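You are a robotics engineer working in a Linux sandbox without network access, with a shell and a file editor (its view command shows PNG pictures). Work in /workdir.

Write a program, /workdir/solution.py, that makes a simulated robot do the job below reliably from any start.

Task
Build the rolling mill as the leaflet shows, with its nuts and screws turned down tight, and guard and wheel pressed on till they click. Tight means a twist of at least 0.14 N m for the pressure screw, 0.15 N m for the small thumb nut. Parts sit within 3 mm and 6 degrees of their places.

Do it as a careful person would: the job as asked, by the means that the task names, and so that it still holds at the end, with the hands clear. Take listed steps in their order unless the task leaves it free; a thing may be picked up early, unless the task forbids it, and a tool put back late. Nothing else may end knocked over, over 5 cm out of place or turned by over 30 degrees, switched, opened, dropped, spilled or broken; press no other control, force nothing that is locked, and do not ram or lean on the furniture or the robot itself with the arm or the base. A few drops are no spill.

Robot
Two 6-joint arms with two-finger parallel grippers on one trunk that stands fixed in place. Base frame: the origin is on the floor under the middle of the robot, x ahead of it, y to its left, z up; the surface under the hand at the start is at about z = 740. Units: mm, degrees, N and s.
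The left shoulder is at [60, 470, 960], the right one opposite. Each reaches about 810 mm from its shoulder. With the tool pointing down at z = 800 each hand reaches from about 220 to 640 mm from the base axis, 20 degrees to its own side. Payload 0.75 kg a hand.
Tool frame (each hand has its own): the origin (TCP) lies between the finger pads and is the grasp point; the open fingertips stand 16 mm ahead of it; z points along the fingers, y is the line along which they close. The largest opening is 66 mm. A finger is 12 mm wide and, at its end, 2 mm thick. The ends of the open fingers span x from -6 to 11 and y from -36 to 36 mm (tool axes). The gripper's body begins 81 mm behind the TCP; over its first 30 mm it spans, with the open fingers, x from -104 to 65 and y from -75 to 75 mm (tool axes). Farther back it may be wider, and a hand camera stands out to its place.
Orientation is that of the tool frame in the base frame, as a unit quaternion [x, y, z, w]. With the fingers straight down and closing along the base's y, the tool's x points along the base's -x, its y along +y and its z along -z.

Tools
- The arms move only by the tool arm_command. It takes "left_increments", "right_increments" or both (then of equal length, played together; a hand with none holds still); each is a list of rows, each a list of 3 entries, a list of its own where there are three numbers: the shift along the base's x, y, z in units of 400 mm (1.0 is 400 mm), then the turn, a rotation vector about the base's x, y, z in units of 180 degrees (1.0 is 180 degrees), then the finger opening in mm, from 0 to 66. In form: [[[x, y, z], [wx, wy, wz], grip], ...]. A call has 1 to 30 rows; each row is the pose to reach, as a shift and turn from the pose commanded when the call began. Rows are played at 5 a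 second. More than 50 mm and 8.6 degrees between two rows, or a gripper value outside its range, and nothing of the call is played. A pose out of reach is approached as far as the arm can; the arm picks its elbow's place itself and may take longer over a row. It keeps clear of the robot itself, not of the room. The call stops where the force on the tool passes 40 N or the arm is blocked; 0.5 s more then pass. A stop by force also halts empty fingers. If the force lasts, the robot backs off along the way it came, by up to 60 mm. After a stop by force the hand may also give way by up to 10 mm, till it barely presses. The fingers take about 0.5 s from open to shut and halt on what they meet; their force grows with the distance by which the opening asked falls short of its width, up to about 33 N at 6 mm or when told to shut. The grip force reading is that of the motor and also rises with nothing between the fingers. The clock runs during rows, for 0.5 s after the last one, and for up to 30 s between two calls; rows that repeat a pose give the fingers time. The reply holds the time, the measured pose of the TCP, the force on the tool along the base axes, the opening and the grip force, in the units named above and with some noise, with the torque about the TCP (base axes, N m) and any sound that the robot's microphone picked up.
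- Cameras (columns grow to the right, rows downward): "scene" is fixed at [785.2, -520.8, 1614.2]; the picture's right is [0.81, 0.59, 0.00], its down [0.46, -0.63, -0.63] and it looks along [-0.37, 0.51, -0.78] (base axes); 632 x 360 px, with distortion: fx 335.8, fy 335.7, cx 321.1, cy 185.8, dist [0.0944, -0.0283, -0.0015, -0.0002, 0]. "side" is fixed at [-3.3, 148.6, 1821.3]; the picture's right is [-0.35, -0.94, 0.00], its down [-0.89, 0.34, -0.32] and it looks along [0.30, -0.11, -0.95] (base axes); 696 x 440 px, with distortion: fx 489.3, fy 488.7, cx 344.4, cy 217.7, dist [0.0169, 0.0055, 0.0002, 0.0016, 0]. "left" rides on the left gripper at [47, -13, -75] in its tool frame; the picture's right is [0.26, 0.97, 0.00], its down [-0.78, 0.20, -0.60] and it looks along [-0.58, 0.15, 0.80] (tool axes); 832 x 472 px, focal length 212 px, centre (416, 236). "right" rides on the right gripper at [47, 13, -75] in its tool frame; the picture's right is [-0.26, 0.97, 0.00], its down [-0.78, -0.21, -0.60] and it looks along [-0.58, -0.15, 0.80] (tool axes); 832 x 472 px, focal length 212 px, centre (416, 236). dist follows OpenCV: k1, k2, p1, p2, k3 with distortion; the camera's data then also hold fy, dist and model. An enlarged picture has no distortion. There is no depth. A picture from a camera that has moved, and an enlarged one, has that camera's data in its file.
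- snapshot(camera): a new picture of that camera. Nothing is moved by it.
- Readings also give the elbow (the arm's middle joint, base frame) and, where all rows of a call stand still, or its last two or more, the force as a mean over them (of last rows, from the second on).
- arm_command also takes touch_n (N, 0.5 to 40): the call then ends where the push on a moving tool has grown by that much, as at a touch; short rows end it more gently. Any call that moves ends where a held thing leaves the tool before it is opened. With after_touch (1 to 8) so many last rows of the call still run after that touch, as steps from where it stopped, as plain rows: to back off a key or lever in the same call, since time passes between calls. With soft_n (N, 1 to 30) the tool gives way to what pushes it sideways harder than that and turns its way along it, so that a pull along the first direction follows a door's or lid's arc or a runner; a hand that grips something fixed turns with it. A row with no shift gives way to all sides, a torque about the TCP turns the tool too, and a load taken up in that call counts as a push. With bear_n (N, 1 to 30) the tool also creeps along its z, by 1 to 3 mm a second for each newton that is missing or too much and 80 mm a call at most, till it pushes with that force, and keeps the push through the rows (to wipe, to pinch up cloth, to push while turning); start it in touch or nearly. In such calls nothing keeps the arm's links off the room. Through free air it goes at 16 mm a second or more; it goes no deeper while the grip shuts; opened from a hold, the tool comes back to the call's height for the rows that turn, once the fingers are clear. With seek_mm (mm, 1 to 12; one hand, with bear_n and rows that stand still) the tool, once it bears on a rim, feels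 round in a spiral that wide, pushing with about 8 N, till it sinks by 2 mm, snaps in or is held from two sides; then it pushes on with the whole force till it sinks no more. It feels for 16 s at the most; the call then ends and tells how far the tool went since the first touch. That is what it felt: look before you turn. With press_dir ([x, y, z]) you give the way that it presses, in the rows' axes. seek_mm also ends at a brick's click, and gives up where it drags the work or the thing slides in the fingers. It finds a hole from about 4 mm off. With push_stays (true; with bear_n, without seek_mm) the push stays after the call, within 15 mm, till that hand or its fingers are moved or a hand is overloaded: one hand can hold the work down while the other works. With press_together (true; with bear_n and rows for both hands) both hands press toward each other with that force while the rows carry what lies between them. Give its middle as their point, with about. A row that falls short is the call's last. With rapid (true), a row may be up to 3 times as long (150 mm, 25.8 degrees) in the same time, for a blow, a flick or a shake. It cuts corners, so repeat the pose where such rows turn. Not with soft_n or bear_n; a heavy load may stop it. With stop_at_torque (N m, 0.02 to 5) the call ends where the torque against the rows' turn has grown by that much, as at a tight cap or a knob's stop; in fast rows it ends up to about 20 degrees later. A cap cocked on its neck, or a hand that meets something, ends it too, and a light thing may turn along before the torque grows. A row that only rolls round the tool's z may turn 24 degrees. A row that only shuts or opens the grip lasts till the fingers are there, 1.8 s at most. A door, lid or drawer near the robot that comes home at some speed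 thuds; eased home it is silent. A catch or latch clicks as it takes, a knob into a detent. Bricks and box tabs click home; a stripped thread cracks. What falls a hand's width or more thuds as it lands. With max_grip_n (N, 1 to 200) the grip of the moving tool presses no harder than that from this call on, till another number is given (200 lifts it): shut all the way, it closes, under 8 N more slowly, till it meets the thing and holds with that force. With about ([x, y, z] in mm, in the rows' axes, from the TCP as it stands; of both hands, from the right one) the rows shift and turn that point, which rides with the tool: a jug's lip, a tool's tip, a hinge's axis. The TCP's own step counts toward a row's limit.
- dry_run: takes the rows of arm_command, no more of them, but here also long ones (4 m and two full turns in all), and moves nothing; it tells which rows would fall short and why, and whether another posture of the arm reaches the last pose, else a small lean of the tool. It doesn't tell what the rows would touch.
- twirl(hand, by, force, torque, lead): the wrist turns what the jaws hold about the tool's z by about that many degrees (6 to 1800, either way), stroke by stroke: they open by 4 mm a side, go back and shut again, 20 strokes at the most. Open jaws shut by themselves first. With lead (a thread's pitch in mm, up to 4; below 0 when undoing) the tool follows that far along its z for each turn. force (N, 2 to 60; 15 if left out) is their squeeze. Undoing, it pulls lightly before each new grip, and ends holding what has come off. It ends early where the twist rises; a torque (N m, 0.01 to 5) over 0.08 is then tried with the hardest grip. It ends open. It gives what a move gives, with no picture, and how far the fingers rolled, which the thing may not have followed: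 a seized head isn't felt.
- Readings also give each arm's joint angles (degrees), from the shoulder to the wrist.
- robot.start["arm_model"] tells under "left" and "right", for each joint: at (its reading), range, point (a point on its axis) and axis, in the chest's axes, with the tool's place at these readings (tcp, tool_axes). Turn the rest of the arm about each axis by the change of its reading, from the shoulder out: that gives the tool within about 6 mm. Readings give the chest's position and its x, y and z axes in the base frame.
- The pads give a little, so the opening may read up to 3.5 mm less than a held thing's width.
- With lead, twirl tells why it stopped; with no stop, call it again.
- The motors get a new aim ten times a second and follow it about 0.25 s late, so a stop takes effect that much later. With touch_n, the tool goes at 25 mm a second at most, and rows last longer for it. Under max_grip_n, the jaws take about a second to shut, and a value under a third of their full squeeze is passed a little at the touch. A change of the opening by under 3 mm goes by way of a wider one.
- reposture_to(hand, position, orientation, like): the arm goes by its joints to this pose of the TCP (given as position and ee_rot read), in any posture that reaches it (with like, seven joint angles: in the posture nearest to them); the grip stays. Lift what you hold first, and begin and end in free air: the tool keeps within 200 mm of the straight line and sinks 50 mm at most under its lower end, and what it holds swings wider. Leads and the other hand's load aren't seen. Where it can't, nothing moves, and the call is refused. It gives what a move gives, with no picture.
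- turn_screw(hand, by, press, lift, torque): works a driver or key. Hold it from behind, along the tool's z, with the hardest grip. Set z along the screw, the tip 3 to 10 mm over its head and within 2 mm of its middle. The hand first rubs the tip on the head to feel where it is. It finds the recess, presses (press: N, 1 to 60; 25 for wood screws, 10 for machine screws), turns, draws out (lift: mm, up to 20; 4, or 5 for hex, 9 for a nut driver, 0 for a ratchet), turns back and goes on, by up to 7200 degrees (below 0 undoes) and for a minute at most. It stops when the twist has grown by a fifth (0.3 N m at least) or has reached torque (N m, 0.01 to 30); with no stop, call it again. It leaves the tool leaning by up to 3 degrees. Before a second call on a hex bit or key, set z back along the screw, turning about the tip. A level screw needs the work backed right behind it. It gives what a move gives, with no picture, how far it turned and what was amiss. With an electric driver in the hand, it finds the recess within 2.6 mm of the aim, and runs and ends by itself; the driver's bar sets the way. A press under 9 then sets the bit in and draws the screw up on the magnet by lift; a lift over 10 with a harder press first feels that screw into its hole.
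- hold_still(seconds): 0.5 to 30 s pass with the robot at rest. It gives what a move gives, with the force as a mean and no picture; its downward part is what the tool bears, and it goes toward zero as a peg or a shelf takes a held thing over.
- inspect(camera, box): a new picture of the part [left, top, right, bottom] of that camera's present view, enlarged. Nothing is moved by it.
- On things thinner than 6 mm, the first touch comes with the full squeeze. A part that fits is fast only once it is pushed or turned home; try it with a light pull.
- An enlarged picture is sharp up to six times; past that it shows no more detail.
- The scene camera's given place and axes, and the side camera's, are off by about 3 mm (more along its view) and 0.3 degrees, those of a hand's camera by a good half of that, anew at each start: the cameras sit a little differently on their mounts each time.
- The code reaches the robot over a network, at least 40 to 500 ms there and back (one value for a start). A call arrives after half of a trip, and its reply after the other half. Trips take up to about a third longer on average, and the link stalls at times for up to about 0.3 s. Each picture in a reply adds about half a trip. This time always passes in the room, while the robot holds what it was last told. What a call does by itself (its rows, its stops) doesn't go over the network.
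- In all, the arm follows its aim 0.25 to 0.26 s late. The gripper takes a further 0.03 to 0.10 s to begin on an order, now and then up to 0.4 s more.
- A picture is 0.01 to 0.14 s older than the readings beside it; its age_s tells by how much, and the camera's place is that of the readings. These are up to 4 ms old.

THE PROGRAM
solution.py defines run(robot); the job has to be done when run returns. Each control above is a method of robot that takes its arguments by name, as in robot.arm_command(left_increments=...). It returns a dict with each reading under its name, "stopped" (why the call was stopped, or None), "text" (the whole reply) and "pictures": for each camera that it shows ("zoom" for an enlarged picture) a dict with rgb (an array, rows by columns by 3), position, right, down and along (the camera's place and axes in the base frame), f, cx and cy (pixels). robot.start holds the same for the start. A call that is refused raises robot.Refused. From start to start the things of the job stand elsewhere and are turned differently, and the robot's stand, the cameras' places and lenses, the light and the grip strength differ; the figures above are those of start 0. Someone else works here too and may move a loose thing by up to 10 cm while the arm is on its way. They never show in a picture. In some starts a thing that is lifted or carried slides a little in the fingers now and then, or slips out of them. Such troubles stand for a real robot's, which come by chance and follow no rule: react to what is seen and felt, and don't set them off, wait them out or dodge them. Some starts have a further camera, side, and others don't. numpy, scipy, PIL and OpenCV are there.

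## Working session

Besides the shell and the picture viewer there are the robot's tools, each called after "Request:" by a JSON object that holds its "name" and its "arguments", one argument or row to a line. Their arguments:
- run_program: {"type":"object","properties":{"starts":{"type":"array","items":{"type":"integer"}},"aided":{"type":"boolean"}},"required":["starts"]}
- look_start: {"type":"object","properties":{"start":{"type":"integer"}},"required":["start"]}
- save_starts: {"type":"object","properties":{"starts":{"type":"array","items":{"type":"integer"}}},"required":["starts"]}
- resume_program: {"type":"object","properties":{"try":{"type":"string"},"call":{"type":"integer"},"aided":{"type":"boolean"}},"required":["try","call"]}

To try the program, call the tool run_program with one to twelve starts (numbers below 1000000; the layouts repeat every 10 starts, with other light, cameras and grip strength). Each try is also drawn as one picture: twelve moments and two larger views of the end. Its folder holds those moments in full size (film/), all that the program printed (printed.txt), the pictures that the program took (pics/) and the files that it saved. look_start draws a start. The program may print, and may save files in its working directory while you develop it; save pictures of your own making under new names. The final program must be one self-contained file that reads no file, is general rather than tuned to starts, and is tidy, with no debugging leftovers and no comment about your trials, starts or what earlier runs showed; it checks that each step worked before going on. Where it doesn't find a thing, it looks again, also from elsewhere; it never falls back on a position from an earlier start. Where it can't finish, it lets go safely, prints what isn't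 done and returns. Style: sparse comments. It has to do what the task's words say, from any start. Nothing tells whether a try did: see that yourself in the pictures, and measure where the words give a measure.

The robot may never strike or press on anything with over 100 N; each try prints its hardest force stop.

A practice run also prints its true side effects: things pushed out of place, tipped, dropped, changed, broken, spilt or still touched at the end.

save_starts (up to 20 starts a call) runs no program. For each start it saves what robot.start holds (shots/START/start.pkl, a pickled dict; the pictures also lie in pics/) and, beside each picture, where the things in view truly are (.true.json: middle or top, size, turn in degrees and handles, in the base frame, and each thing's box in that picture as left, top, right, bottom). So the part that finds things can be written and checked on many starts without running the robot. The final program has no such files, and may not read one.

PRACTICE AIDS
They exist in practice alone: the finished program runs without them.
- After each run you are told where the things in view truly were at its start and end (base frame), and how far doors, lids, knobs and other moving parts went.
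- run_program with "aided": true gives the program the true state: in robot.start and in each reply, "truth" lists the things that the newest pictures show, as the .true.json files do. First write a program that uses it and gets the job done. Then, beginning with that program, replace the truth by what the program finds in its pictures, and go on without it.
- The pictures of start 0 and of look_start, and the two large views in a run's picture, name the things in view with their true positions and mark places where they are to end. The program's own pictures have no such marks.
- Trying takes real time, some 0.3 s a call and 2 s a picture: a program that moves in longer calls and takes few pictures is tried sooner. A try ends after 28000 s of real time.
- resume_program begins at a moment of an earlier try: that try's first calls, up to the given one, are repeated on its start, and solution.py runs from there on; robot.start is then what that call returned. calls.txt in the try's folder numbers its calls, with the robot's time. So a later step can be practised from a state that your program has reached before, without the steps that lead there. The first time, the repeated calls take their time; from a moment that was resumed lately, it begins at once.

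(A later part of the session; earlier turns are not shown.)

```bash
cd /workdir && cat src/60_work.py
```

```text
# ---------------------------------------------------------------- handling

class Load:
    """A part in a hand; hold is its pose in the tool's axes."""

    def __init__(self, scene, arm, part, hold, width):
        self.scene, self.arm, self.part, self.hold, self.width = scene, arm, part, hold, width
        self.kind, self.shape, self.origin = part.kind, part.kind.shape, part.pose
        self.score, self.shifted = 0.0, False

    @property
    def pose(self):
        return self.arm.pose @ self.hold

    @property
    def held(self):
        return self.arm.holds(self.width)

    def check(self):
        if not self.held:
            raise Trouble(f'the {self.kind.name} is not in the fingers')

    def measure(self):
        """Finds how the part really sits between the pads; False if it has slid or swung there."""
        self.check()
        kind, shape, others = self.kind, self.shape, self.scene.things(boards=False)
        view = self.arm.close_up(shape, self.pose, 9)
        axes, self.part.pose = np.kron(np.eye(2), view.tool[:3, :3]), view.tool @ self.hold
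        prior = axes @ np.diag(np.array([0.7, 4, 0.7, 3, 1, 2.5]) ** -2) @ axes.T
        fit = Fit(shape, self.part.pose, [view], 4, others, prior)
        if kind is WHEEL or fit.score < 0.88 * kind.clearest or norm(step_between(self.part.pose, fit.pose)[:3]) > 3:
            slips = itertools.product((0, 9, -9, 20, -20), ((0, 0), (0, 6), (0, 11), (0, -5), (6, 2), (-6, 2)))
            starts = [shift(x, 0, z) @ about(PAD + 8 * Z, turn(Y, slant)) @ self.hold for slant, (x, z) in slips]
            fits = [fit] + [Fit(shape, view.tool @ hold, [view], 5, others, prior) for hold in starts]
            mask, in_sight = colours(view)[kind.colour], 0.8 * max(fit.seen, 0.1)
            fit = max(fits, key=lambda f: likeness(kind, f, view, mask, others, in_sight) + 0.02 * (f is fits[0]))
        fit, self.part.lead = righted(kind, fit, view, others, self.part.belief(fit.pose))
        log('  held', self.kind.name, fit.score, fit.seen, step_between(self.hold, inv(view.tool) @ fit.pose, self.shape.centre), self.arm.gap)  # DEV
        show(view, [(self.shape, fit.pose)], others)  # DEV
        slip = step_between(self.hold, inv(view.tool) @ fit.pose, shape.centre)
        firm = norm(slip[:3]) < 7 and norm(slip[3:]) < 5 and fit.score > 0.8 * self.score
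        self.hold, self.part.pose, self.score = inv(view.tool) @ fit.pose, fit.pose, fit.score
        self.shifted |= not firm
        return firm


# How far to the sides of the aim a part is tried in turn: along the camera's view, and across it.
RETRIES = (0, 0), (0, 0), (1.2, 0), (-1.2, 0), (0, 1), (0, -1), (2.2, 0)


class Entry:
    """One try at bringing a held part into its seat, aimed by where the hand's own camera has the frame."""

    def __init__(self, load, seat, twin, early):
        self.load, self.arm, self.seat, self.early = load, load.arm, seat, early
        mouth = apply(seat.short(seat.entry - 5), load.shape.centre * (1, 1, 0) + grid(28, 40, 12, 99))
        self.frame, self.arm.clicked = load.scene.sight_frame(load.arm, mouth), False
        self.target, self.way = self.frame @ seat.pose @ twin, self.frame[:3, :3] @ seat.way
        self.tool, self.foot, self.rest = self.target @ inv(load.hold), load.hold[:3, 3], early + seat.thread

    def within(self, short, aside=np.inf):
        """Whether the part has clicked home or is that near its place, along its way and across it."""
        gap = (self.target - self.load.pose)[:3, 3]
        log('  within', self.seat.kind.name, 'in', self.seat.entry - gap @ self.way, 'short', gap @ self.way, '<', short, 'aside', norm(np.cross(gap, self.way)), -gap, self.arm.force, self.arm.clicked)  # DEV
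        return self.arm.clicked or gap @ self.way < short and norm(np.cross(gap, self.way)) < aside

    def engage(self, miss):
        """Brings the part to the seat's mouth, beside the aim by miss, and some way in; False if it lands on the rim."""
        arm, seat, way = self.arm, self.seat, self.way
        side = unit(np.cross(way, self.target[:3, 3] - apply(self.tool, arm.given_mount[:3, 3])))
        offset = miss[0] * np.cross(side, way) + miss[1] * side
        if seat.kind is GUARD:
            offset = 1.5 * (offset - self.frame[:3, 0])
        depth = min(6 if seat.kind is WHEEL else 9, seat.entry - self.rest)
        log('  engage', seat.kind.name, miss, 'depth', depth, 'early', self.early)  # DEV
        if not arm.creep(shift(offset - way * (seat.entry + 2.5)) @ self.tool, way, self.foot, within=0.7):
            return False
        if seat.kind is WHEEL:
            # The wrist alone keeps the height on a level way, where the big joints would drop.
            arm.play(arm.want + arm.aside(np.linspace(0, depth + 4, 5)[1:, None] * way, self.foot), rest=1)
        else:
            arm.line(shift(way * (depth + 4)) @ arm.goal, 3, rest=1)
        short = seat.entry - depth + 2.4
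        if not self.within(short, 2.5):
            arm.wiggle(way, self.foot)
            if not self.within(short, 3 if seat.kind is WHEEL else np.inf):
                return False
        return seat.kind is GUARD or (self.load.measure() or arm.clicked) and self.within(short)

    def push_home(self, leeway):
        """Takes the part on to where it is let go; False if it stays short of that by more than the leeway."""
        arm, kind, way = self.arm, self.seat.kind, self.way
        arm.line(shift(way * (2 * (not self.early) - self.rest)) @ self.tool, 6, rest=2)
        if kind in SNAPPING:
            arm.press(way, 16 if kind is GUARD else 10)
            arm.relax(2 * way)
            log('  snapped', arm.clicked, step_between(self.tool, arm.pose, self.foot), arm.force)  # DEV
            return arm.clicked or kind is WHEEL and self.load.measure() and self.within(leeway, 2.5)
        if not self.seat.thread and not self.within(self.rest + 3):
            arm.wiggle(way, self.foot)
        return not self.load.held or self.within(self.rest + leeway)

    def withdraw(self):
        left = (self.tool - self.arm.pose)[:3, 3] @ self.way
        self.arm.line(shift(-self.way * (np.clip(left, self.seat.entry, self.seat.travel) + 14)) @ self.tool, 6, rest=3)
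        self.arm.settle()
        self.load.measure()


class Fitter:
    def __init__(self, robot):
        self.robot, self.scene = robot, Scene(robot)
        self.planner, self.fitted, self.clicked, self.hauls = Planner(self.scene), {}, False, 0
        self.redone, self.turns = collections.Counter(), collections.Counter()
        _F.append(self)  # DEV

    def standoff(self, arm, tool, terrain, distance=45):
        """A pose behind the given one from which the open hand can look at the work."""
        for rise in range(0, 100, 10):
            T = arm.raised(tool @ shift(0, 0, -distance), tool[2, 3] - distance * tool[2, 2] + rise)
            if terrain.room(T, hand_points(OPEN), 10) > 8:
                break
        return T

    def approach(self, arm, part, onward):
        """Looks at a part from behind the grasp that suits both how it lies and the onward costs."""
        scene, kind, seen_from = self.scene, part.kind, None
        for attempt in range(6):
            terrain, pose = scene.terrain([part]), scene.bedded(part)
            choices = [pickings(arm, kind, pose, terrain)]
            if seen_from is not None:
                choices.append(pickings(arm, kind, pose, terrain, near=seen_from))
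            costs = np.array([holds.cost + kind.grasps[2] + onward - (2 + attempt) * k for k, holds in enumerate(choices)])
            stay, k = np.unravel_index(costs.argmin(), costs.shape)
            if costs[stay, k] == np.inf:
                break
            holds = choices[stay]
            tool = part.pose @ inv(pose) @ holds.tool[k]
            if stay:
                log('pick', arm.name, kind.name, part.middle, 'cost', holds.cost[k], kind.grasps[2][k], onward[k], 'tilt', angle(tool[:3, 2], -Z), 'open', holds.opening[k], kind.grasps[1][k], 'askew', holds.askew, 'lead', part.lead)  # DEV
                return tool, kind.grasps[1][k], holds.opening[k], holds.askew
            scene.travel(arm, self.standoff(arm, tool, scene.terrain()), opening=OPEN, rest=3)
            if not scene.examine(arm, part):
                scene.lose(part)
                raise Trouble(f'the {kind.name} is not where it was')
            scene.review(arm, part)
            seen_from = tool if attempt or scene.make_sure(arm, part) else None
        raise Trouble(f'there is no grasp for the {kind.name}')

    def pick(self, arm, part, onward):
        tool, width, opening, askew = self.approach(arm, part, onward)
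        way, arm.grip = tool[:3, 2], opening
        depth = 16 - apply(inv(tool) @ part.pose, part.kind.shape.corners)[:, 2].min()
        before = shift(-way * (min(depth, 22) + 12)) @ tool
        arm.line(before, 10, rest=2)
        if not arm.creep(tool, way, PAD + 10 * Z, 7):
            arm.line(before, 8, rest=1)
            raise Trouble(f'the hand met something by the {part.kind.name}')
        hold = inv(arm.pose) @ about(apply(tool, PAD), turn(Z, askew)) @ part.pose
        load = Load(self.scene, arm, part, shift(0, -(inv(arm.pose) @ tool)[1, 3], 0) @ hold, width)
        arm.jaws(0)
        log('  gap', arm.gap, arm.force)  # DEV
        if not load.held:
            self.let_go(arm, max(opening, arm.gap + 6))
            raise Trouble(f'the fingers have missed the {part.kind.name}')
        self.scene.load = load
        arm.line(shift(part.way_out + 15 * part.kind.heavy * Z) @ arm.goal, 8, rest=1)
        load.check()
        part.way_out = 40 * Z
        return load

    def let_go(self, arm, opening, back=35, way=None):
        arm.jaws(opening)
        self.scene.load = None
        arm.line(shift(-back * (arm.goal[:3, 2] if way is None else way)) @ arm.goal, 9, rest=2)

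    def set_down(self, load, pose):
        arm, part, scene = load.arm, load.part, self.scene
        terrain = scene.terrain()
        for height in (22, 14):
            holds = Holds(arm, load.kind, pose, terrain, load=load)
            if holds.cost[0] == np.inf:
                raise Trouble(f'the {load.kind.name} cannot be put down as it is held')
            if height > 20:
                scene.travel(arm, shift(0, 0, height) @ holds.tool[0], terrain, rest=3)
                load.measure()
        arm.line(shift(0, 0, height) @ holds.tool[0], 8, rest=1)
        if arm.creep(shift(0, 0, 3) @ holds.tool[0], -Z, load.hold[:3, 3], 6):
            arm.line(shift(0, 0, -6) @ arm.goal, 3, rest=1)
        log('set down', load.kind.name, step_between(holds.tool[0], arm.pose), arm.force)  # DEV
        if arm.pose[2, 3] > holds.tool[0, 2, 3] + 7:
            raise Trouble(f'something is in the way of putting the {load.kind.name} down')
        load.check()
        part.pose = load.pose
        self.let_go(arm, holds.opening[0])
        arm.jaws(OPEN)
        if not scene.examine(arm, part, 8):
            scene.lose(part)
            scene.track()

    def hover(self, load, seat):
        """Carries a part to just short of its seat; the seat's twin that it takes, and how it is let go."""
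        arm, scene, terrain = load.arm, self.scene, self.scene.terrain()
        for _ in range(3):
            holds = self.planner.at_seat(arm, seat, terrain, load=load)
            if holds.cost[0] == np.inf:
                break
            T = scene.frame @ seat.short(seat.travel + 18) @ holds.twin[0] @ inv(load.hold)
            scene.travel(arm, T, terrain, rest=3)
            load.shifted = False
            if load.measure():
                return holds.twin[0], holds.opening[0], holds.early[0]
        raise Trouble(f'the {load.kind.name} cannot be fitted as it is held')

    def insert(self, load, seat):
        """Puts a part into its seat, or onto its thread, and lets go of it."""
        arm, part, kind = load.arm, load.part, seat.kind
        for attempt, miss in enumerate(RETRIES):
            if not attempt or load.shifted:
                twin, opening, early = self.hover(load, seat)
            entry = Entry(load, seat, twin, early)
            if entry.engage(miss) and entry.push_home(4.5 + attempt / 2):
                break
            entry.withdraw()
        else:
            raise Trouble(f'the {kind.name} does not go in')
        back = np.clip(seat.travel + 20, 45, 80) - 20 * bool(seat.thread)
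        self.let_go(arm, opening, back, None if kind is WHEEL else entry.way)
        part.seat, part.quality, self.fitted[seat], self.clicked = seat.pose @ twin, 2, part, arm.clicked
        part.pose = self.scene.frame @ part.seat
        arm.jaws(OPEN)
        if kind is GUARD and not arm.clicked:
            self.unseat(seat)

    def sight_seated(self, arm, seat):
        """The frame's pose in this hand's camera, and the fit of the part in a seat, slid along its way in or tilted."""
        scene, part, shape = self.scene, self.fitted[seat], seat.kind.shape
        frame = scene.sight_frame(arm, apply(part.seat, shape.centre + grid(30, 40, 20, 99)))
        others = [(FRAME, frame), *scene.mounted(frame, part)]
        view = arm.close_up(shape, frame @ shift(-6 * seat.way) @ part.seat, 14)
        loose = abs(seat.way) + X * seat.kind.heavy
        axes = np.kron(np.eye(2), frame[:3, :3])
        prior = axes @ np.diag(np.r_[0.3, 0.3, 0.3, 8 * (1 - loose)]) @ axes.T
        moves = [shift(-rise * seat.way) for rise in np.arange(0, min(seat.entry, 20) + 5, 4)]
        if seat.kind.heavy:
            moves += [about(apply(seat.pose, x * X), turn(Y, np.sign(x) * slant)) for x in CHEEKS for slant in (4, 8)]
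        fits = [Fit(shape, frame @ move @ part.seat, [view], 3.5, others, prior) for move in moves]
        fit = max(fits, key=lambda fit: fit.score * (fit.seen > 0.2))
        show(view, [(shape, fit.pose)], others)  # DEV
        log('gauge', seat.kind.name, np.array([f.score for f in fits]), fit.seen, step_between(part.seat, inv(frame) @ fit.pose, shape.centre), 'ray', angle(fit.pose[:3, 3] - view.pose[:3, 3], -Z))  # DEV
        return frame, fit

    def gauge(self, seat, most):
        """The frame's pose, and how far the part of a seat stands proud; it is loose again if by more than most."""
        scene, part, arm, centre = self.scene, self.fitted[seat], self.scene.busy, seat.kind.shape.centre
        middle, way = apply(scene.frame @ part.seat, centre), scene.frame[:3, :3] @ seat.way
        ends, rays, best = centre + seat.kind.heavy * np.outer(CHEEKS, X), [way], 0
        for attempt in range(4):
            if attempt and not scene.look(arm, middle, 135 + seat.kind.shape.radius, unlike=rays):
                break
            rays.append(middle - arm.camera[:3, 3])
            if not attempt and (angle(rays[-1], way) < 12 or not arm.sees(middle[None]).all()):
                continue
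            frame, fit = self.sight_seated(arm, seat)
            height = ((apply(part.seat, ends) - apply(inv(frame) @ fit.pose, ends)) @ seat.way).max()
            clear = fit.score * (fit.seen > 0.2) / seat.kind.clearest
            if clear > 0.8 - 0.03 * attempt - 0.06 * self.redone[seat] and -5 < height < most:
                return frame, height
            if clear > best:
                best, part.pose = clear, fit.pose
        self.unseat(seat)

    def unseat(self, seat):
        log('UNSEAT', seat.kind.name)  # DEV
        part = self.fitted.pop(seat)
        self.redone[seat] += 1
        self.turns[seat] = 0
        part.seat, part.quality, part.lead = None, 0.6, 0.0
        part.way_out = -self.scene.frame[:3, :3] @ seat.way * (seat.travel + 15)
        raise Trouble(f'the {seat.kind.name} is not in its place')

    def wind_down(self, seat):
        """Turns a nut or screw on its thread with the wrist, grip after grip, till it is tight."""
        scene, width = self.scene, seat.kind.pinches[0][1]
        grips, opening = wind_grips(seat.kind), width + 12
        above = scene.frame @ seat.short(seat.entry + 20) @ grips
        arm = min(scene.arms, key=lambda arm: arm.strain(above, 0).min() + (arm is not scene.busy))
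        k = abs(arm.joints(above)[:, 5] - arm.want[5]).argmin()
        scene.travel(arm, above[k], opening=opening + 10, rest=3)
        frame, height = self.gauge(seat, seat.entry - 1.5)
        if norm(arm.goal - above[k]) > 1:
            scene.travel(arm, above[k], opening=opening + 10, rest=3)
        tool, snug, arm.grip = frame @ seat.pose @ grips[k], False, opening
        def say(what): log('  ', what, arm.reply['clock'], 'q7', arm.q[5], 'gap', arm.gap, 'F', arm.force, 'T', arm.torque[2], 'off', step_between(tool, arm.pose, AXLE)[3:], 'lag', (arm.want - arm.q)[5])  # DEV
        arm.creep(shift(0, 0, height) @ tool, -Z, AXLE, 9, 2)
        for stroke in range(int(height) + 6):
            arm.roll(-SPIN, shift(0, 0, height) @ tool, AXLE)
            arm.home_in(AXLE)
            arm.jaws(0)
            if not arm.holds(width):
                break
            if snug and self.tighten(arm, shift(0, 0, height) @ tool):
                self.let_go(arm, opening, 35)
                arm.jaws(OPEN)
                return self.confirm_down(seat)
            height = max(min(height, seat.thread + 1) - seat.thread / 6.5, 0)
            snug = not arm.roll(SPIN, shift(0, 0, height - 5 * (stroke == 0)) @ tool, AXLE, stop_at_torque=0.11)
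            self.turns[seat] += (arm.sign * arm.q[5] + SPIN) / 360
            say(f'stroke {height:.1f} turns {self.turns[seat]:.1f}')  # DEV
            arm.jaws(opening)
            arm.settle()
        self.let_go(arm, opening, 40)
        raise Trouble(f'the {seat.kind.name} does not get tight')

    def tighten(self, arm, T):
        """Turns on slowly; True once the twist has been well over that asked for, the wrist's friction aside."""
        twists = [0.0] * 3
        for spin in range(7, 200, 7):
            arm.roll(spin - SPIN, T, AXLE, 3, rest=2)
            twists.append(-arm.torque @ T[:3, 2])
            tight = sorted(twists)[-2] > 0.3 or sorted(twists)[-4] > (0.235 if spin < 180 else 0.2)
            if tight or spin > 70 and max(twists[-5:]) < 0.15:
                break
        log('   twists', np.array(twists[3:]))  # DEV
        return tight

    def confirm_down(self, seat):
        """The threads take about six turns: a part that has stopped after fewer must be seen to be down."""
        if self.turns[seat] < 5 and self.gauge(seat, seat.entry)[1] > 4:
            raise Trouble(f'the {seat.kind.name} has jammed on its way down')

    def press_wheel(self, seat):
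        """Presses on the hub with both fingertips."""
        scene = self.scene
        terrain, pushes = scene.terrain([p for p in scene.parts if p.kind in (WHEEL, LONG)]), seat.pose @ HUB_PUSHES
        tools, out = scene.frame @ pushes, shift(scene.frame[:3, 0] * 30)
        steep = np.where(terrain.room(tools, hand_points(HUB_GAP), 6) > 5, 5 * tools[:, 2, 2], np.inf)
        costs = [arm.strain(tools) + arm.strain(out @ tools) + steep
                 + (np.maximum(norm(arm.wrist(tools), axis=1) - 480, 0) / 40) ** 2 for arm in scene.arms]
        side, k = np.unravel_index(np.argmin(costs), (2, len(tools)))
        log('press wheel', side, k, np.min(costs, 1), tools[k][:3, 2])  # DEV
        if costs[side][k] == np.inf:
            raise Trouble('no hand gets at the hub of the wheel')
        arm = scene.arms[side]
        for _ in range(2):
            scene.travel(arm, out @ tools[k], opening=HUB_GAP, rest=3)
            frame = scene.sight_frame(arm, grid((40, 95), 45, (20, 110), 99))
            tool, way, arm.clicked = frame @ pushes[k], frame[:3, :3] @ seat.way, False
            arm.creep(shift(-way * 10) @ tool, way, (0, 0, 16))
            arm.line(tool, 3, rest=1)
            arm.press(way, 20)
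            log('  pressed', step_between(tool, arm.pose), arm.force, arm.clicked)  # DEV
            arm.line(out @ tool, 8, rest=2)
            if arm.clicked:
                return
            arm.jaws(OPEN)
            self.gauge(seat, seat.entry)
        self.unseat(seat)

    def fetch(self, seat):
        """Brings a part for the seat into a hand that can fit it."""
        scene, planner = self.scene, self.planner
        for _ in range(6):
            if all(part.seat is not None for part in scene.parts if part.kind is seat.kind):
                scene.seek([seat.kind])
            scene.weed()
            loose = [part for part in scene.parts if part.kind is seat.kind and part.seat is None]
            if not loose:
                raise Trouble(f'a {seat.kind.name} was not found')
            loose = [part for part in loose if norm(part.way_out - 40 * Z)] or loose
            cost, arm, end, part = min(((*planner.route(part, seat), part) for part in loose), key=first)
            if cost == np.inf:
                for part in loose:
                    self.make_room(part)
                break
            terrain = scene.terrain([part])
            log('route', seat.kind.name, cost, arm.name, 'seat' if end is seat else end[:3, 3], arm.reply['clock'])  # DEV
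            if end is seat:
                return self.pick(arm, part, planner.at_seat(arm, seat, terrain).cost)
            self.set_down(self.pick(arm, part, Holds(arm, part.kind, end, terrain).cost), end)
        raise Trouble(f'there is no way to bring a {seat.kind.name} to its place')

    def make_room(self, part):
        """Takes a closer look at a part that no hand gets at, and moves a neighbour that is in the way."""
        scene = self.scene

        def effort(*but):
            terrain = scene.terrain([part, *but])
            return min(pickings(arm, part.kind, scene.bedded(part), terrain).cost.min() for arm in scene.arms)

        arm = min(scene.arms, key=lambda arm: norm(part.middle - arm.shoulder))
        if part not in scene.parts or not scene.look(arm, part.middle, 150 + part.kind.shape.radius):
            return
        if not scene.examine(arm, part):
            return scene.lose(part)
        scene.review(arm, part)
        for other in [p for p in scene.parts if p is not part and p.seat is None and p.kind.steady]:
            if norm(other.middle - part.middle) < 130 and effort(other) < effort() - 3:
                return self.clear_away(other, np.r_[part.middle[:2], TABLE] + grid(50, 50, (0, 0), 25))

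    def clear_away(self, part, keep_clear, frame=None):
        seat = next(seat for seat in SEATS if seat.kind is part.kind and seat not in self.fitted)
        cost, arm, end = self.planner.route(part, seat, keep_clear, frame)
        if cost == np.inf:
            raise Trouble(f'the {part.kind.name} cannot be moved out of the way')
        self.set_down(self.pick(arm, part, Holds(arm, part.kind, end, self.scene.terrain([part])).cost), end)

    def recover(self, keep=WHEEL):
        """Gets the hand clear and empty after some trouble, and finds what has gone astray.

        The wheel stays in the hand: lying flat, it offers no grip.
        """
        scene, load, arm = self.scene, self.scene.load, self.scene.busy
        if load and not load.held:
            load.part.pose, scene.load = load.pose, None
            scene.lose(load.part)
        if arm:
            arm.mishaps.append(arm.bound_for)
            for _ in range(2):
                if arm.line(arm.raised(arm.goal, min(arm.goal[2, 3] + 40, TABLE + 260)), 10, rest=3):
                    break
            arm.settle()
        if scene.unsure:
            free = [arm for arm in scene.arms if not scene.load or arm is not load.arm]
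            scene.find_frame(max(free, key=lambda arm: arm is scene.busy), [scene.frame[:2, 3], *FRAME_SPOTS])
        if scene.load and load.kind is not keep:
            self.put_aside(load)
        if not scene.load:
            scene.track()

    def put_aside(self, load):
        """Sets a part down as it rests best, or back where it was, or else as it happens to be held."""
        kind, terrain, planner = load.kind, self.scene.terrain(), self.planner
        origin = [load.origin] * bool(norm((load.origin - self.scene.frame)[:2, 3]) > 110)
        anyhow = [(placed(DOWN @ load.hold, 0), 360)]
        for stops in (planner.stops(kind, terrain) + origin, planner.stops(kind, terrain, depth=4),
                      planner.stops(kind, terrain, rests=anyhow)):
            costs = [Holds(load.arm, kind, T, terrain, load=load).cost[0] + norm((T - load.pose)[:3, 3]) / 100
                     - 9 * (T is load.origin and kind in (LONG, SHORT)) for T in stops]
            if min(costs, default=np.inf) < np.inf:
                return self.set_down(load, stops[np.argmin(costs)])
        raise Trouble(f'there is no place to put the {kind.name} down')

    def persist(self, step, *details):
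        """Does a step, anew each time that it goes wrong."""
        for attempt in range(8):
            try:
                if attempt:
                    self.recover()
                step(*details)
            except (Trouble, self.robot.Refused, np.linalg.LinAlgError) as trouble:
                log('TROUBLE', trouble)  # DEV
                last = trouble
            else:
                for arm in self.scene.arms:
                    arm.mishaps.clear()
                return
        raise Trouble(last)

    def fit(self, seat):
        if seat not in self.fitted:
            self.insert(self.scene.load or self.fetch(seat), seat)
        if seat.thread:
            self.wind_down(seat)
        elif seat.kind not in SNAPPING:
            self.gauge(seat, 5)
        elif not self.clicked:
            self.press_wheel(seat)

    def bring_frame_near(self):
        self.scene.weed()
        while self.hauls < 4 and (haul := self.planner.haul(5 + 9 * self.hauls)):
            swept = np.r_[haul.swept, apply(haul.end, FRAME_RIM * 1.3)]
            for part in haul.in_way:
                self.clear_away(part, swept[swept[:, 2] < TABLE + 2 * part.kind.shape.radius + 15], haul.end)
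            self.haul(haul)
            self.hauls += 1

    def haul(self, haul):
        """Both hands take a post and slide the frame along the table: it is too heavy for one."""
        scene, holds = self.scene, {}
        try:
            for arm, grip in sorted(zip(scene.arms, haul.grips), key=lambda hand: hand[0] is not scene.busy):
                scene.busy = arm
                scene.travel(arm, self.standoff(arm, scene.frame @ grip, scene.terrain()), opening=OPEN, rest=3)
                tool, arm.grip = scene.sight_frame(arm, grip[:3, 3] + grid(45, 45, 40, 99)) @ grip, 44
                holds[arm] = inv(tool) @ scene.frame
                arm.line(tool @ shift(0, 0, -38), 10, rest=2)
                if not arm.creep(tool, tool[:3, 2], stride=11, within=2):
                    raise Trouble('the hand met something by the frame')
                arm.jaws(0)
                log('  gap', arm.gap, arm.force)  # DEV
            self.slide(holds, haul.end)
        finally:
            for arm in holds:
                arm.relax()
            for arm in holds:
                self.let_go(arm, 44, 45)
            last = scene.busy
            scene.park(next((arm for arm in holds if arm is not last), None))
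            scene.busy = last
        last.jaws(OPEN)
        scene.refind_frame(last)

    def slide(self, holds, end):
        """Moves the gripped frame, tug after tug while it gains, till the hands have it at end."""
        scene, frame, pace, left = self.scene, self.scene.frame, 1, [np.inf] * 3
        for _ in range(40):
            left.append(norm(step_between(frame, end) / [2.5, 2.5, 2.5, 4, 4, 4]))
            if not 1 < left[-1] < left[-4] - 0.5 or min(arm.gap for arm in holds) < 12:
                break
            moves = blend(frame, end, int(left[-1] / pace) + 1) @ inv(frame)
            whole = send({arm: arm.aims(arm.joints(moves @ arm.goal, arm.want)) for arm in holds})
            frame, pace = levelled(sum(arm.pose @ hold for arm, hold in holds.items()) / 2), 1 if whole else 2
            log('   haul', step_between(end, frame), *[(step_between(arm.goal, arm.pose)[3:], arm.force, arm.gap) for arm in holds])  # DEV
        scene.frames.append(frame)

    def get_bearings(self):
        """Finds the frame, works out from it how each arm truly stands, and surveys the table."""
        scene = self.scene
        for arm in scene.arms:
            scene.park(arm)
        for arm in scene.arms:
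            scene.find_frame(arm, [T[:2, 3] for T in scene.frames[-1:]] + list(FRAME_SPOTS), moved=not scene.frames)
            scene.calibrate(arm)
        scene.survey()

    def leave(self):
        """Ends with the hands empty and clear of the work."""
        if self.scene.load:
            self.persist(self.recover, None)
        self.persist(lambda: self.scene.park(self.scene.busy))
```

```bash
cd /workdir && cat src/30_arm.py src/90_run.py mains/m7.py
```

```text
# ---------------------------------------------------------------- arms

UPPER, FORE, HAND = np.hypot(60, 300), 300.0, 200.0
CRANK = np.degrees(np.arctan2(60, 300))
LOWEST = np.array([-100, -60, 18, -160, 8, -173])
HIGHEST = np.array([110, 69.5, 160, 160, 125, 173])
OPEN, SPIN = 66, 165
# The robot's own platform lies behind this x and under this z; these points of a hand must keep out of it,
# and within SIDEWAYS of the middle.
PLATFORM, SIDEWAYS = (205, 843), 670
HULL = np.concatenate([grid((-7, 11), 36, (16, 16), 99), grid(37, 57, (-50, -50), 120),
                       grid((-102, 38), 13, (-97, -97), 70), grid(20, 63, (-80, -80), 130),
                       grid(28, 28, (-200, -140), 99)])


def stiction(q):
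    """How far a soft joint's command must lie ahead of it before it moves."""
    return np.array([0.13, 0.85 + 0.47 * np.sin(np.radians(q[1] + CRANK)), 0.44, 0.12, 0.23, 0.17])


def sag(q):
    return np.array([0, 0.9 + 0.9 * np.sin(np.radians(q[1] + CRANK)), 0.35, 0, 0, 0])


def lead(q, slack):
    return slack * stiction(q) - sag(q)


def send(moves, rest=0, **options):
    """Plays the commands of one arm or of both together; False if they are cut short."""
    robot, count = next(iter(moves)).robot, max(map(len, moves.values())) + rest
    for chunk in np.array_split(np.arange(count), -(-count // 21)):
        rows = {arm.name + '_increments': arm.rows(np.take(aims, chunk, 0, mode='clip')) for arm, aims in moves.items()}
        try:
            reply = robot.arm_command(**rows, **options)
        except robot.Refused:
            for arm in moves:
                arm.halted()
            raise
        for arm in moves:
            arm.read(reply)
            trace(arm, 'play', len(chunk))  # DEV
            arm.adrift |= 'out of reach' in reply['text']
            if reply['stopped']:
                arm.halted()
        if reply['stopped'] or 'out of reach' in reply['text']:
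            return False
    return True


class Arm:
    """Joint vectors are as read; poses are true ones, with the joints' offsets taken in."""

    def __init__(self, robot, name):
        self.robot, self.name = robot, name
        self.sign = 1 if name == 'right' else -1
        self.shoulder = np.array([60, -470 * self.sign, 960.0])
        self.errors, self.clicked, self.adrift = np.zeros(12), False, False
        self.read(robot.start)
        self.given_mount = inv(self.fk(self.q)) @ camera_pose(robot.start['pictures'][name])
        self.grip, self.table_hue = OPEN, None
        self.bound_for, self.mishaps = self.pose, []
        self.slack, self.trim = np.zeros(6), np.zeros(6)
        self.want, self.aim = self.q, self.q - (0, 0.45, 0.18, 0, 0.07, 0)

    def fk(self, q):
        q = np.moveaxis(np.asarray(q), -1, 0)
        s = self.sign
        return (shift(self.shoulder) @ turn(Z, s * q[0]) @ turn(Y, q[1]) @ shift(60, 0, 300)
                @ turn(Y, q[2]) @ shift(0, 0, FORE) @ turn(Z, s * q[3]) @ turn(Y, q[4])
                @ turn(Z, s * q[5]) @ shift(0, 0, HAND))

    def wrist(self, T):
        return T[..., :3, 3] - HAND * T[..., :3, 2] - self.shoulder

    def ik(self, T):
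        x, y, z = np.moveaxis(self.wrist(T), -1, 0)
        d = np.sqrt(x * x + y * y + z * z)
        bearing, lean = np.degrees([np.arctan2(y, x), np.arctan2(np.hypot(x, y), z)])
        upper, fore = (lean + s * np.degrees(np.arccos(np.clip((a * a + d * d - b * b) / (2 * a * d), -1, 1)))
                       for s, a, b in ((-1, UPPER, FORE), (1, FORE, UPPER)))
        M = turn(Y, -fore) @ turn(Z, -bearing) @ T
        roll, bend, spin = np.degrees([np.arctan2(M[..., 1, 2], M[..., 0, 2]),
                                       np.arccos(np.clip(M[..., 2, 2], -1, 1)),
                                       np.arctan2(M[..., 2, 1], -M[..., 2, 0])])
        s = self.sign
        return np.stack([s * bearing, upper - CRANK, fore - upper + CRANK, s * roll, bend, s * spin], -1)

    def joints(self, T, like=0):
        """Of angles that are whole turns apart, those nearest to like."""
        return (self.ik(T) - self.errors[:6] - like + 180) % 360 - 180 + like

    def strain(self, T, reserve=4, heavy=False):
        """What a pose costs: rising toward a stretched arm, infinite without that reserve in each joint.

        Far out, the shoulder cannot lift a heavy load. Poses like those of recent mishaps cost more.
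        """
        stretch = np.maximum(norm(self.wrist(T), axis=-1) - 555, 0)
        overload = heavy * np.maximum(norm(self.wrist(T)[..., :2], axis=-1) - 490, 0)
        near = stretch < 44 - 1.5 * reserve
        cost, T = np.full(near.shape, np.inf), T[near]
        q, (x, y, z) = self.joints(T), T[:, :3, 3].T
        awkward = (np.maximum(35 - q[:, 4], 0) / 15) ** 2 + (q[:, 3] / 90) ** 2 + (q[:, 5] / 150) ** 4
        able = ((q > LOWEST + reserve) & (q < HIGHEST - reserve)).all(1)
        tight = able & ((x < 420) & (z < 920) | (abs(y) > 420))
        hull = apply(self.fk(q[tight]), HULL)
        inward = SIDEWAYS - abs(hull[..., 1]).max(1, initial=0)
        clear = (hull[..., ::2] - PLATFORM).max(2).min(1, initial=np.inf)
        able[tight] = (clear > 5 + 1.5 * reserve) & (inward > 0)
        awkward[tight] += (np.maximum(70 - inward, 0) / 30) ** 2 + (np.maximum(30 - clear, 0) / 12) ** 2
        for mishap in self.mishaps:
            awkward += (1 + 2 * alike(T, mishap)) * (norm((T - mishap)[:, :2, 3], axis=1) < 50)
        cost[near] = np.where(able, awkward, np.inf)
        return cost + (stretch / 22) ** 2 + (overload / 15) ** 2

    def true_poses(self, q, errors=None):
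        """The tool's pose and the camera's."""
        errors = self.errors if errors is None else errors
        tool = self.fk(q + errors[:6])
        return tool, tool @ nudged(self.given_mount, errors[6:])

    @property
    def pose(self):
        return self.fk(self.q + self.errors[:6])

    @property
    def camera(self):
        return self.true_poses(self.q)[1]

    @property
    def goal(self):
        return self.fk(self.want + self.errors[:6])

    def read(self, reply):
        T = shift(reply[self.name + '_position'])
        T[:3, :3] = Rotation.from_quat(reply[self.name + '_ee_rot']).as_matrix()
        self.q, self.gap = self.ik(T), reply[self.name + '_finger_gap']
        self.force, self.torque = np.array([reply[self.name + '_ft_force'], reply[self.name + '_torque']])
        self.reply = self.hear(reply)

    def hear(self, reply):
        for sound in re.findall(r'\b(snap|click|pop)', ' '.join(re.findall('heard:.*', reply['text']))):
            self.clicked = sound != 'pop'
        [log('SOUND', reply.get('clock'), line[:200]) for line in re.findall('heard:.*', reply['text'])]  # DEV
        return reply

    def holds(self, width):
        return -5 < self.gap - width < 2.5

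    def aims(self, path, degrees=8.2):
        """The commands for some joint vectors: each joint is led by its stiction the way that it moves."""
        aims = [self.aim]
        for q in path:
            self.slack = np.clip(self.slack + (q - self.want) / 0.12, -1, 1)
            self.want = np.array(q)
            aim = np.clip(self.want + self.trim + lead(q, self.slack), LOWEST, HIGHEST)
            step = step_between(self.fk(aims[-1]), self.fk(aim))
            count = int(max(norm(step[:3]) / degrees, norm(step[3:]) / 47)) + 1
            aims += list(np.linspace(aims[-1], aim, count + 1)[1:])
        return aims[1:]

    def rows(self, aims):
        steps = step_between(self.fk(self.aim), self.fk(aims))
        self.aim = aims[-1]
        return [[(s[3:] / 400).tolist(), (s[:3] / 180).tolist(), float(self.grip)] for s in steps]

    def halted(self):
        """After a stop, the robot's command is the pose that it reads."""
        self.aim, self.want, self.trim, self.adrift = self.q, self.q, np.zeros(6), True
        self.slack = np.clip(sag(self.q) / stiction(self.q), -1, 1)

    def play(self, path, rest=0, **options):
        return send({self: self.aims(path)}, rest, **options)

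    def settle(self):
        """In free air: after a move was cut short, or with the arm well off its goal, its command is set anew."""
        miss = step_between(self.goal, self.pose)
        if self.adrift or norm(miss[:3]) > 3 or norm(miss[3:]) > 12 or abs(self.q - self.want).max() > 1.2:
            self.adrift = False
            self.aim = np.clip(self.want + lead(self.want, self.slack), LOWEST, HIGHEST)
            T = self.fk(self.aim)
            try:
                self.read(self.robot.reposture_to(
                    hand=self.name, position=T[:3, 3].tolist(), like=list(self.reply[self.name + '_joint angles']),
                    orientation=Rotation.from_matrix(T[:3, :3]).as_quat().tolist()))
            except self.robot.Refused as refusal:
                raise Trouble(f'the {self.name} arm cannot go there: {refusal}') from None
            log('  settle', miss, step_between(self.goal, self.pose), self.reply['clock'])  # DEV

    def slopes(self, pivot):
        """How the pose, about a point of the tool, changes with each joint."""
        return step_between(self.pose, self.fk(self.q + self.errors[:6] + np.eye(6) * 0.1), pivot).T * 10

    def straight(self, q, T, pace=20.0):
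        """Joint vectors that go on from q, in a straight line, to T."""
        start = self.fk(q + self.errors[:6])
        step = step_between(start, T)
        return self.joints(blend(start, T, int(max(norm(step[:3]) / 6, norm(step[3:]) / pace)) + 1), q)

    def line(self, T, pace=20.0, rest=0, **options):
        return self.play(self.straight(self.want, T, pace), rest, **options)

    def sweep(self, start, end):
        """Joint vectors from one to another, setting off and arriving softly."""
        path = np.linspace(start, end, 41)
        steps = step_between(self.fk(path[:-1]), self.fk(path[1:]))
        rows = np.maximum(norm(steps[:, :3], axis=1) / 7.2, norm(steps[:, 3:], axis=1) / 38)
        rows = np.r_[0, np.cumsum(rows)]
        speeds = np.minimum(0.35 + 0.35 * np.arange(int(rows[-1]) + 3), 1)
        at = np.cumsum(np.minimum(speeds, speeds[::-1]))
        return np.transpose([np.interp(at / at[-1] * rows[-1], rows, q) for q in path.T])

    def raised(self, T, z):
        """T lifted to z, and drawn toward the shoulder as far as the reach demands."""
        T = shift(0, 0, max(z - T[2, 3], 0)) @ T
        wrist = self.wrist(T)
        room = np.sqrt(max(max(585, min(norm(wrist), 590)) ** 2 - wrist[2] ** 2, 0))
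        return shift(*unit(wrist[:2]) * min(room - norm(wrist[:2]), 0), 0) @ T

    def steer(self, way, pivot):
        """Trims, in free air, for what the soft joints fall short by; sideways with the light wrist."""
        slopes, across = self.slopes(pivot)[3:], np.eye(3) - np.outer(way, way)
        short = self.want - self.q
        self.slack[:3] = np.where(abs(short) > 0.5, np.sign(short), self.slack)[:3]
        change = short * (0.35, 0.35, 0.35, 0, 0, 0.7)
        sideways = across @ slopes[:, 3:5]
        wanted = sideways.T @ slopes @ (short - change) + short[3:5]
        change[3:5] = 0.7 * np.linalg.solve(sideways.T @ sideways + np.eye(2), wanted)
        self.trim = self.trim + change

    def creep(self, T, way, pivot=PAD, stride=5.0, within=1.2):
        """Goes to T in short strides, steering before each; False where it is held up."""
        poses = blend(self.goal, T, int(norm(step_between(self.goal, T)[3:]) / stride) + 1)
        for k, pose in enumerate(poses, 1):
            for _ in range(5):
                self.steer(way, pivot)
                if not self.play([self.joints(pose, self.want)], rest=1):
                    return False
                miss = step_between(self.pose, self.goal, pivot)[3:]
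                log('    creep', step_between(self.goal, self.pose, pivot), self.force)  # DEV
                if miss @ way < 4 if k < len(poses) else miss @ way < 2.5 and norm(np.cross(miss, way)) < within:
                    break
            if miss @ way > 4:
                return False
        return True

    def home_in(self, pivot):
        """In free air: brings a tool that has drifted back onto its goal."""
        for attempt in range(4):
            miss = step_between(self.pose, self.goal, pivot)[3:]
            if norm(miss[:2]) < 2 and abs(miss[2]) < 2:
                break
            log('    home', miss)  # DEV
            short = (self.want - self.q)[:3]
            self.slack[:3] = np.sign(short) * (abs(short) > 0.12)
            if attempt:
                self.steer(Z, pivot)
            self.play([self.want], rest=1)

    def aside(self, offsets, pivot):
        """The bends of the wrist that shift a point of the tool by those offsets, as far as they can."""
        bends = np.zeros((len(offsets), 6))
        slopes = self.slopes(pivot)[3:, 3:5]
        bends[:, 3:5] = offsets @ slopes @ np.linalg.inv(slopes.T @ slopes + 0.3 * np.eye(2))
        return bends

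    def wiggle(self, way, pivot):
        """Centres a point of the tool on its line, circles it across way, wider and wider, and comes back."""
        miss = step_between(self.pose, self.goal, pivot)[3:]
        self.trim = self.trim + self.aside([0.7 * (miss - way * (miss @ way))], pivot)[0]
        across = unit(np.cross(way, self.goal[:3, 1] + self.goal[:3, 0] / 2))
        offsets = apply(turn(way, np.arange(15) * 60), across) * np.r_[np.linspace(1, 3, 14), 0][:, None]
        self.play(self.want + self.aside(offsets, pivot), rest=1)

    def press(self, way, reach):
        """Bears on, harder step by step, till something clicks or the jaws are forced apart."""
        gap = self.gap
        for _ in range(0, reach, 2):
            if self.clicked or self.gap > gap + 1 or not self.line(shift(2 * way) @ self.goal, 2.1, rest=1):
                break
            log('    press', step_between(self.goal, self.pose), self.force, self.gap)  # DEV
        return self.clicked

    def relax(self, push=(0, 0, 0)):
        """Takes the strain off the joints where they stand, but for a slight push."""
        self.want, self.slack, self.trim = self.q, np.zeros(6), np.zeros(6)
        self.play([self.joints(shift(push) @ self.pose, self.q)], rest=1)

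    def roll(self, spin, T, pivot, pace=24.0, **options):
        """Turns the last joint to that angle, clockwise from behind, with the pivot kept where T has it."""
        path = np.tile(self.joints(T), (int(abs(self.sign * spin - self.want[5]) / pace) + 1, 1))
        path[:, 5] = np.linspace(self.want[5], self.sign * spin, len(path) + 1)[1:]
        path += self.aside(apply(T, pivot) - apply(self.fk(path + self.errors[:6]), pivot), (0, 0, pivot[2]))
        self.want, self.slack = np.r_[path[0, :3], self.want[3:]], self.slack * (0, 0, 0, 1, 1, 1)
        return send({self: self.aims(path, 25.2)}, rapid=True, **options)

    def jaws(self, opening):
        self.grip = float(np.clip(opening, 0, OPEN))
        send({self: [self.aim]})

    def snapshot(self):
        return View(self.hear(self.robot.snapshot(camera=self.name))['pictures'][self.name], self)

    def zoom(self, pixels):
        """An enlarged picture of what the given pixels of the whole view span."""
        low, high = np.clip(pixels.min(0), 0, (832, 472)), np.clip(pixels.max(0), 0, (832, 472))
        size = np.array([832, 472]) * np.clip(((high - low) / (832, 472)).max(), 1 / 6, 0.9)
        corner = np.clip((low + high - size) / 2, 0, (832, 472) - size)
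        box = [int(v) for v in (*corner, *(corner + size))]
        return View(self.hear(self.robot.inspect(camera=self.name, box=box))['pictures']['zoom'], self)

    def pixels(self, points):
        local = apply(inv(self.camera), points)
        return np.array([416, 236]) + 212 * local[:, :2] / np.maximum(local[:, 2:], 5)

    def sees(self, points):
        tool, camera = self.true_poses(self.q)
        hidden = finger_shape(round(self.gap)).hides(apply(inv(tool), points), apply(inv(tool), camera[:3, 3]))
        return ~hidden & (abs(self.pixels(points) - (416, 236)) < (410, 230)).all(1)

    def close_up(self, shape, T, margin=4.0):
        corners = apply(T, shape.corners)
        pixels = self.pixels(corners)
        slack = margin * 212 / norm(corners.mean(0) - self.camera[:3, 3]) + 2
        return self.zoom(np.r_[pixels - slack, pixels + slack])

    def viewpoints(self, point, distance):
        """Tool poses that have the point in the open part of the camera's view."""
        attitudes = (turn(Z, np.arange(0, 360, 20))[:, None, None] @ turn(Y, [1, 12, 24, 36, 48])[:, None]
                     @ DOWN @ turn(Z, np.arange(0, 360, 30))).reshape(-1, 4, 4)
        return shift(point) @ attitudes @ shift(-self.given_mount[:3, 3] - distance * unit((-0.08, 0, 1)))



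def run(robot):
    fitter, left = Fitter(robot), list(SEATS)
    try:
        fitter.persist(fitter.get_bearings)
        with contextlib.suppress(Trouble):
            fitter.persist(fitter.bring_frame_near)
        while left:
            fitter.persist(fitter.fit, left[0])
            del left[0]
        print('The rolling mill is built.')
    except Trouble as trouble:
        print(f'Stopped: {trouble}. Not done:', ', '.join(seat.kind.name for seat in left))
    with contextlib.suppress(Trouble):
        fitter.leave()


def run(robot):
    f=Fitter(Counting(robot)); sc=f.scene
    def go():
        f.persist(f.get_bearings); log('missing',[k.name for k in sc.missing()],[(p.kind.name[:5],p.middle.round().tolist(),round(float(p.quality),2),round(float(min(p.lead,999)))) for p in sc.parts])
        save_state(f,'surveyed')
        try: f.persist(f.bring_frame_near)
        except Trouble as t: log('FAILED haul',t)
        save_state(f,'hauled'); fails=0
        for i,seat in enumerate(SEATS):
            try: f.persist(f.fit,seat); log('DONE',i,seat.kind.name,max(a.reply['clock'] for a in sc.arms))
            except Trouble as t:
                log('FAILED',i,seat.kind.name,t); print('FAILED',i,t); fails+=1; save_state(f,f'failed{i}')
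                if fails>1 or i<6: break
                f.recover(None)
        f.leave(); print('END',len(f.fitted),fails)
    guarded(go)
```

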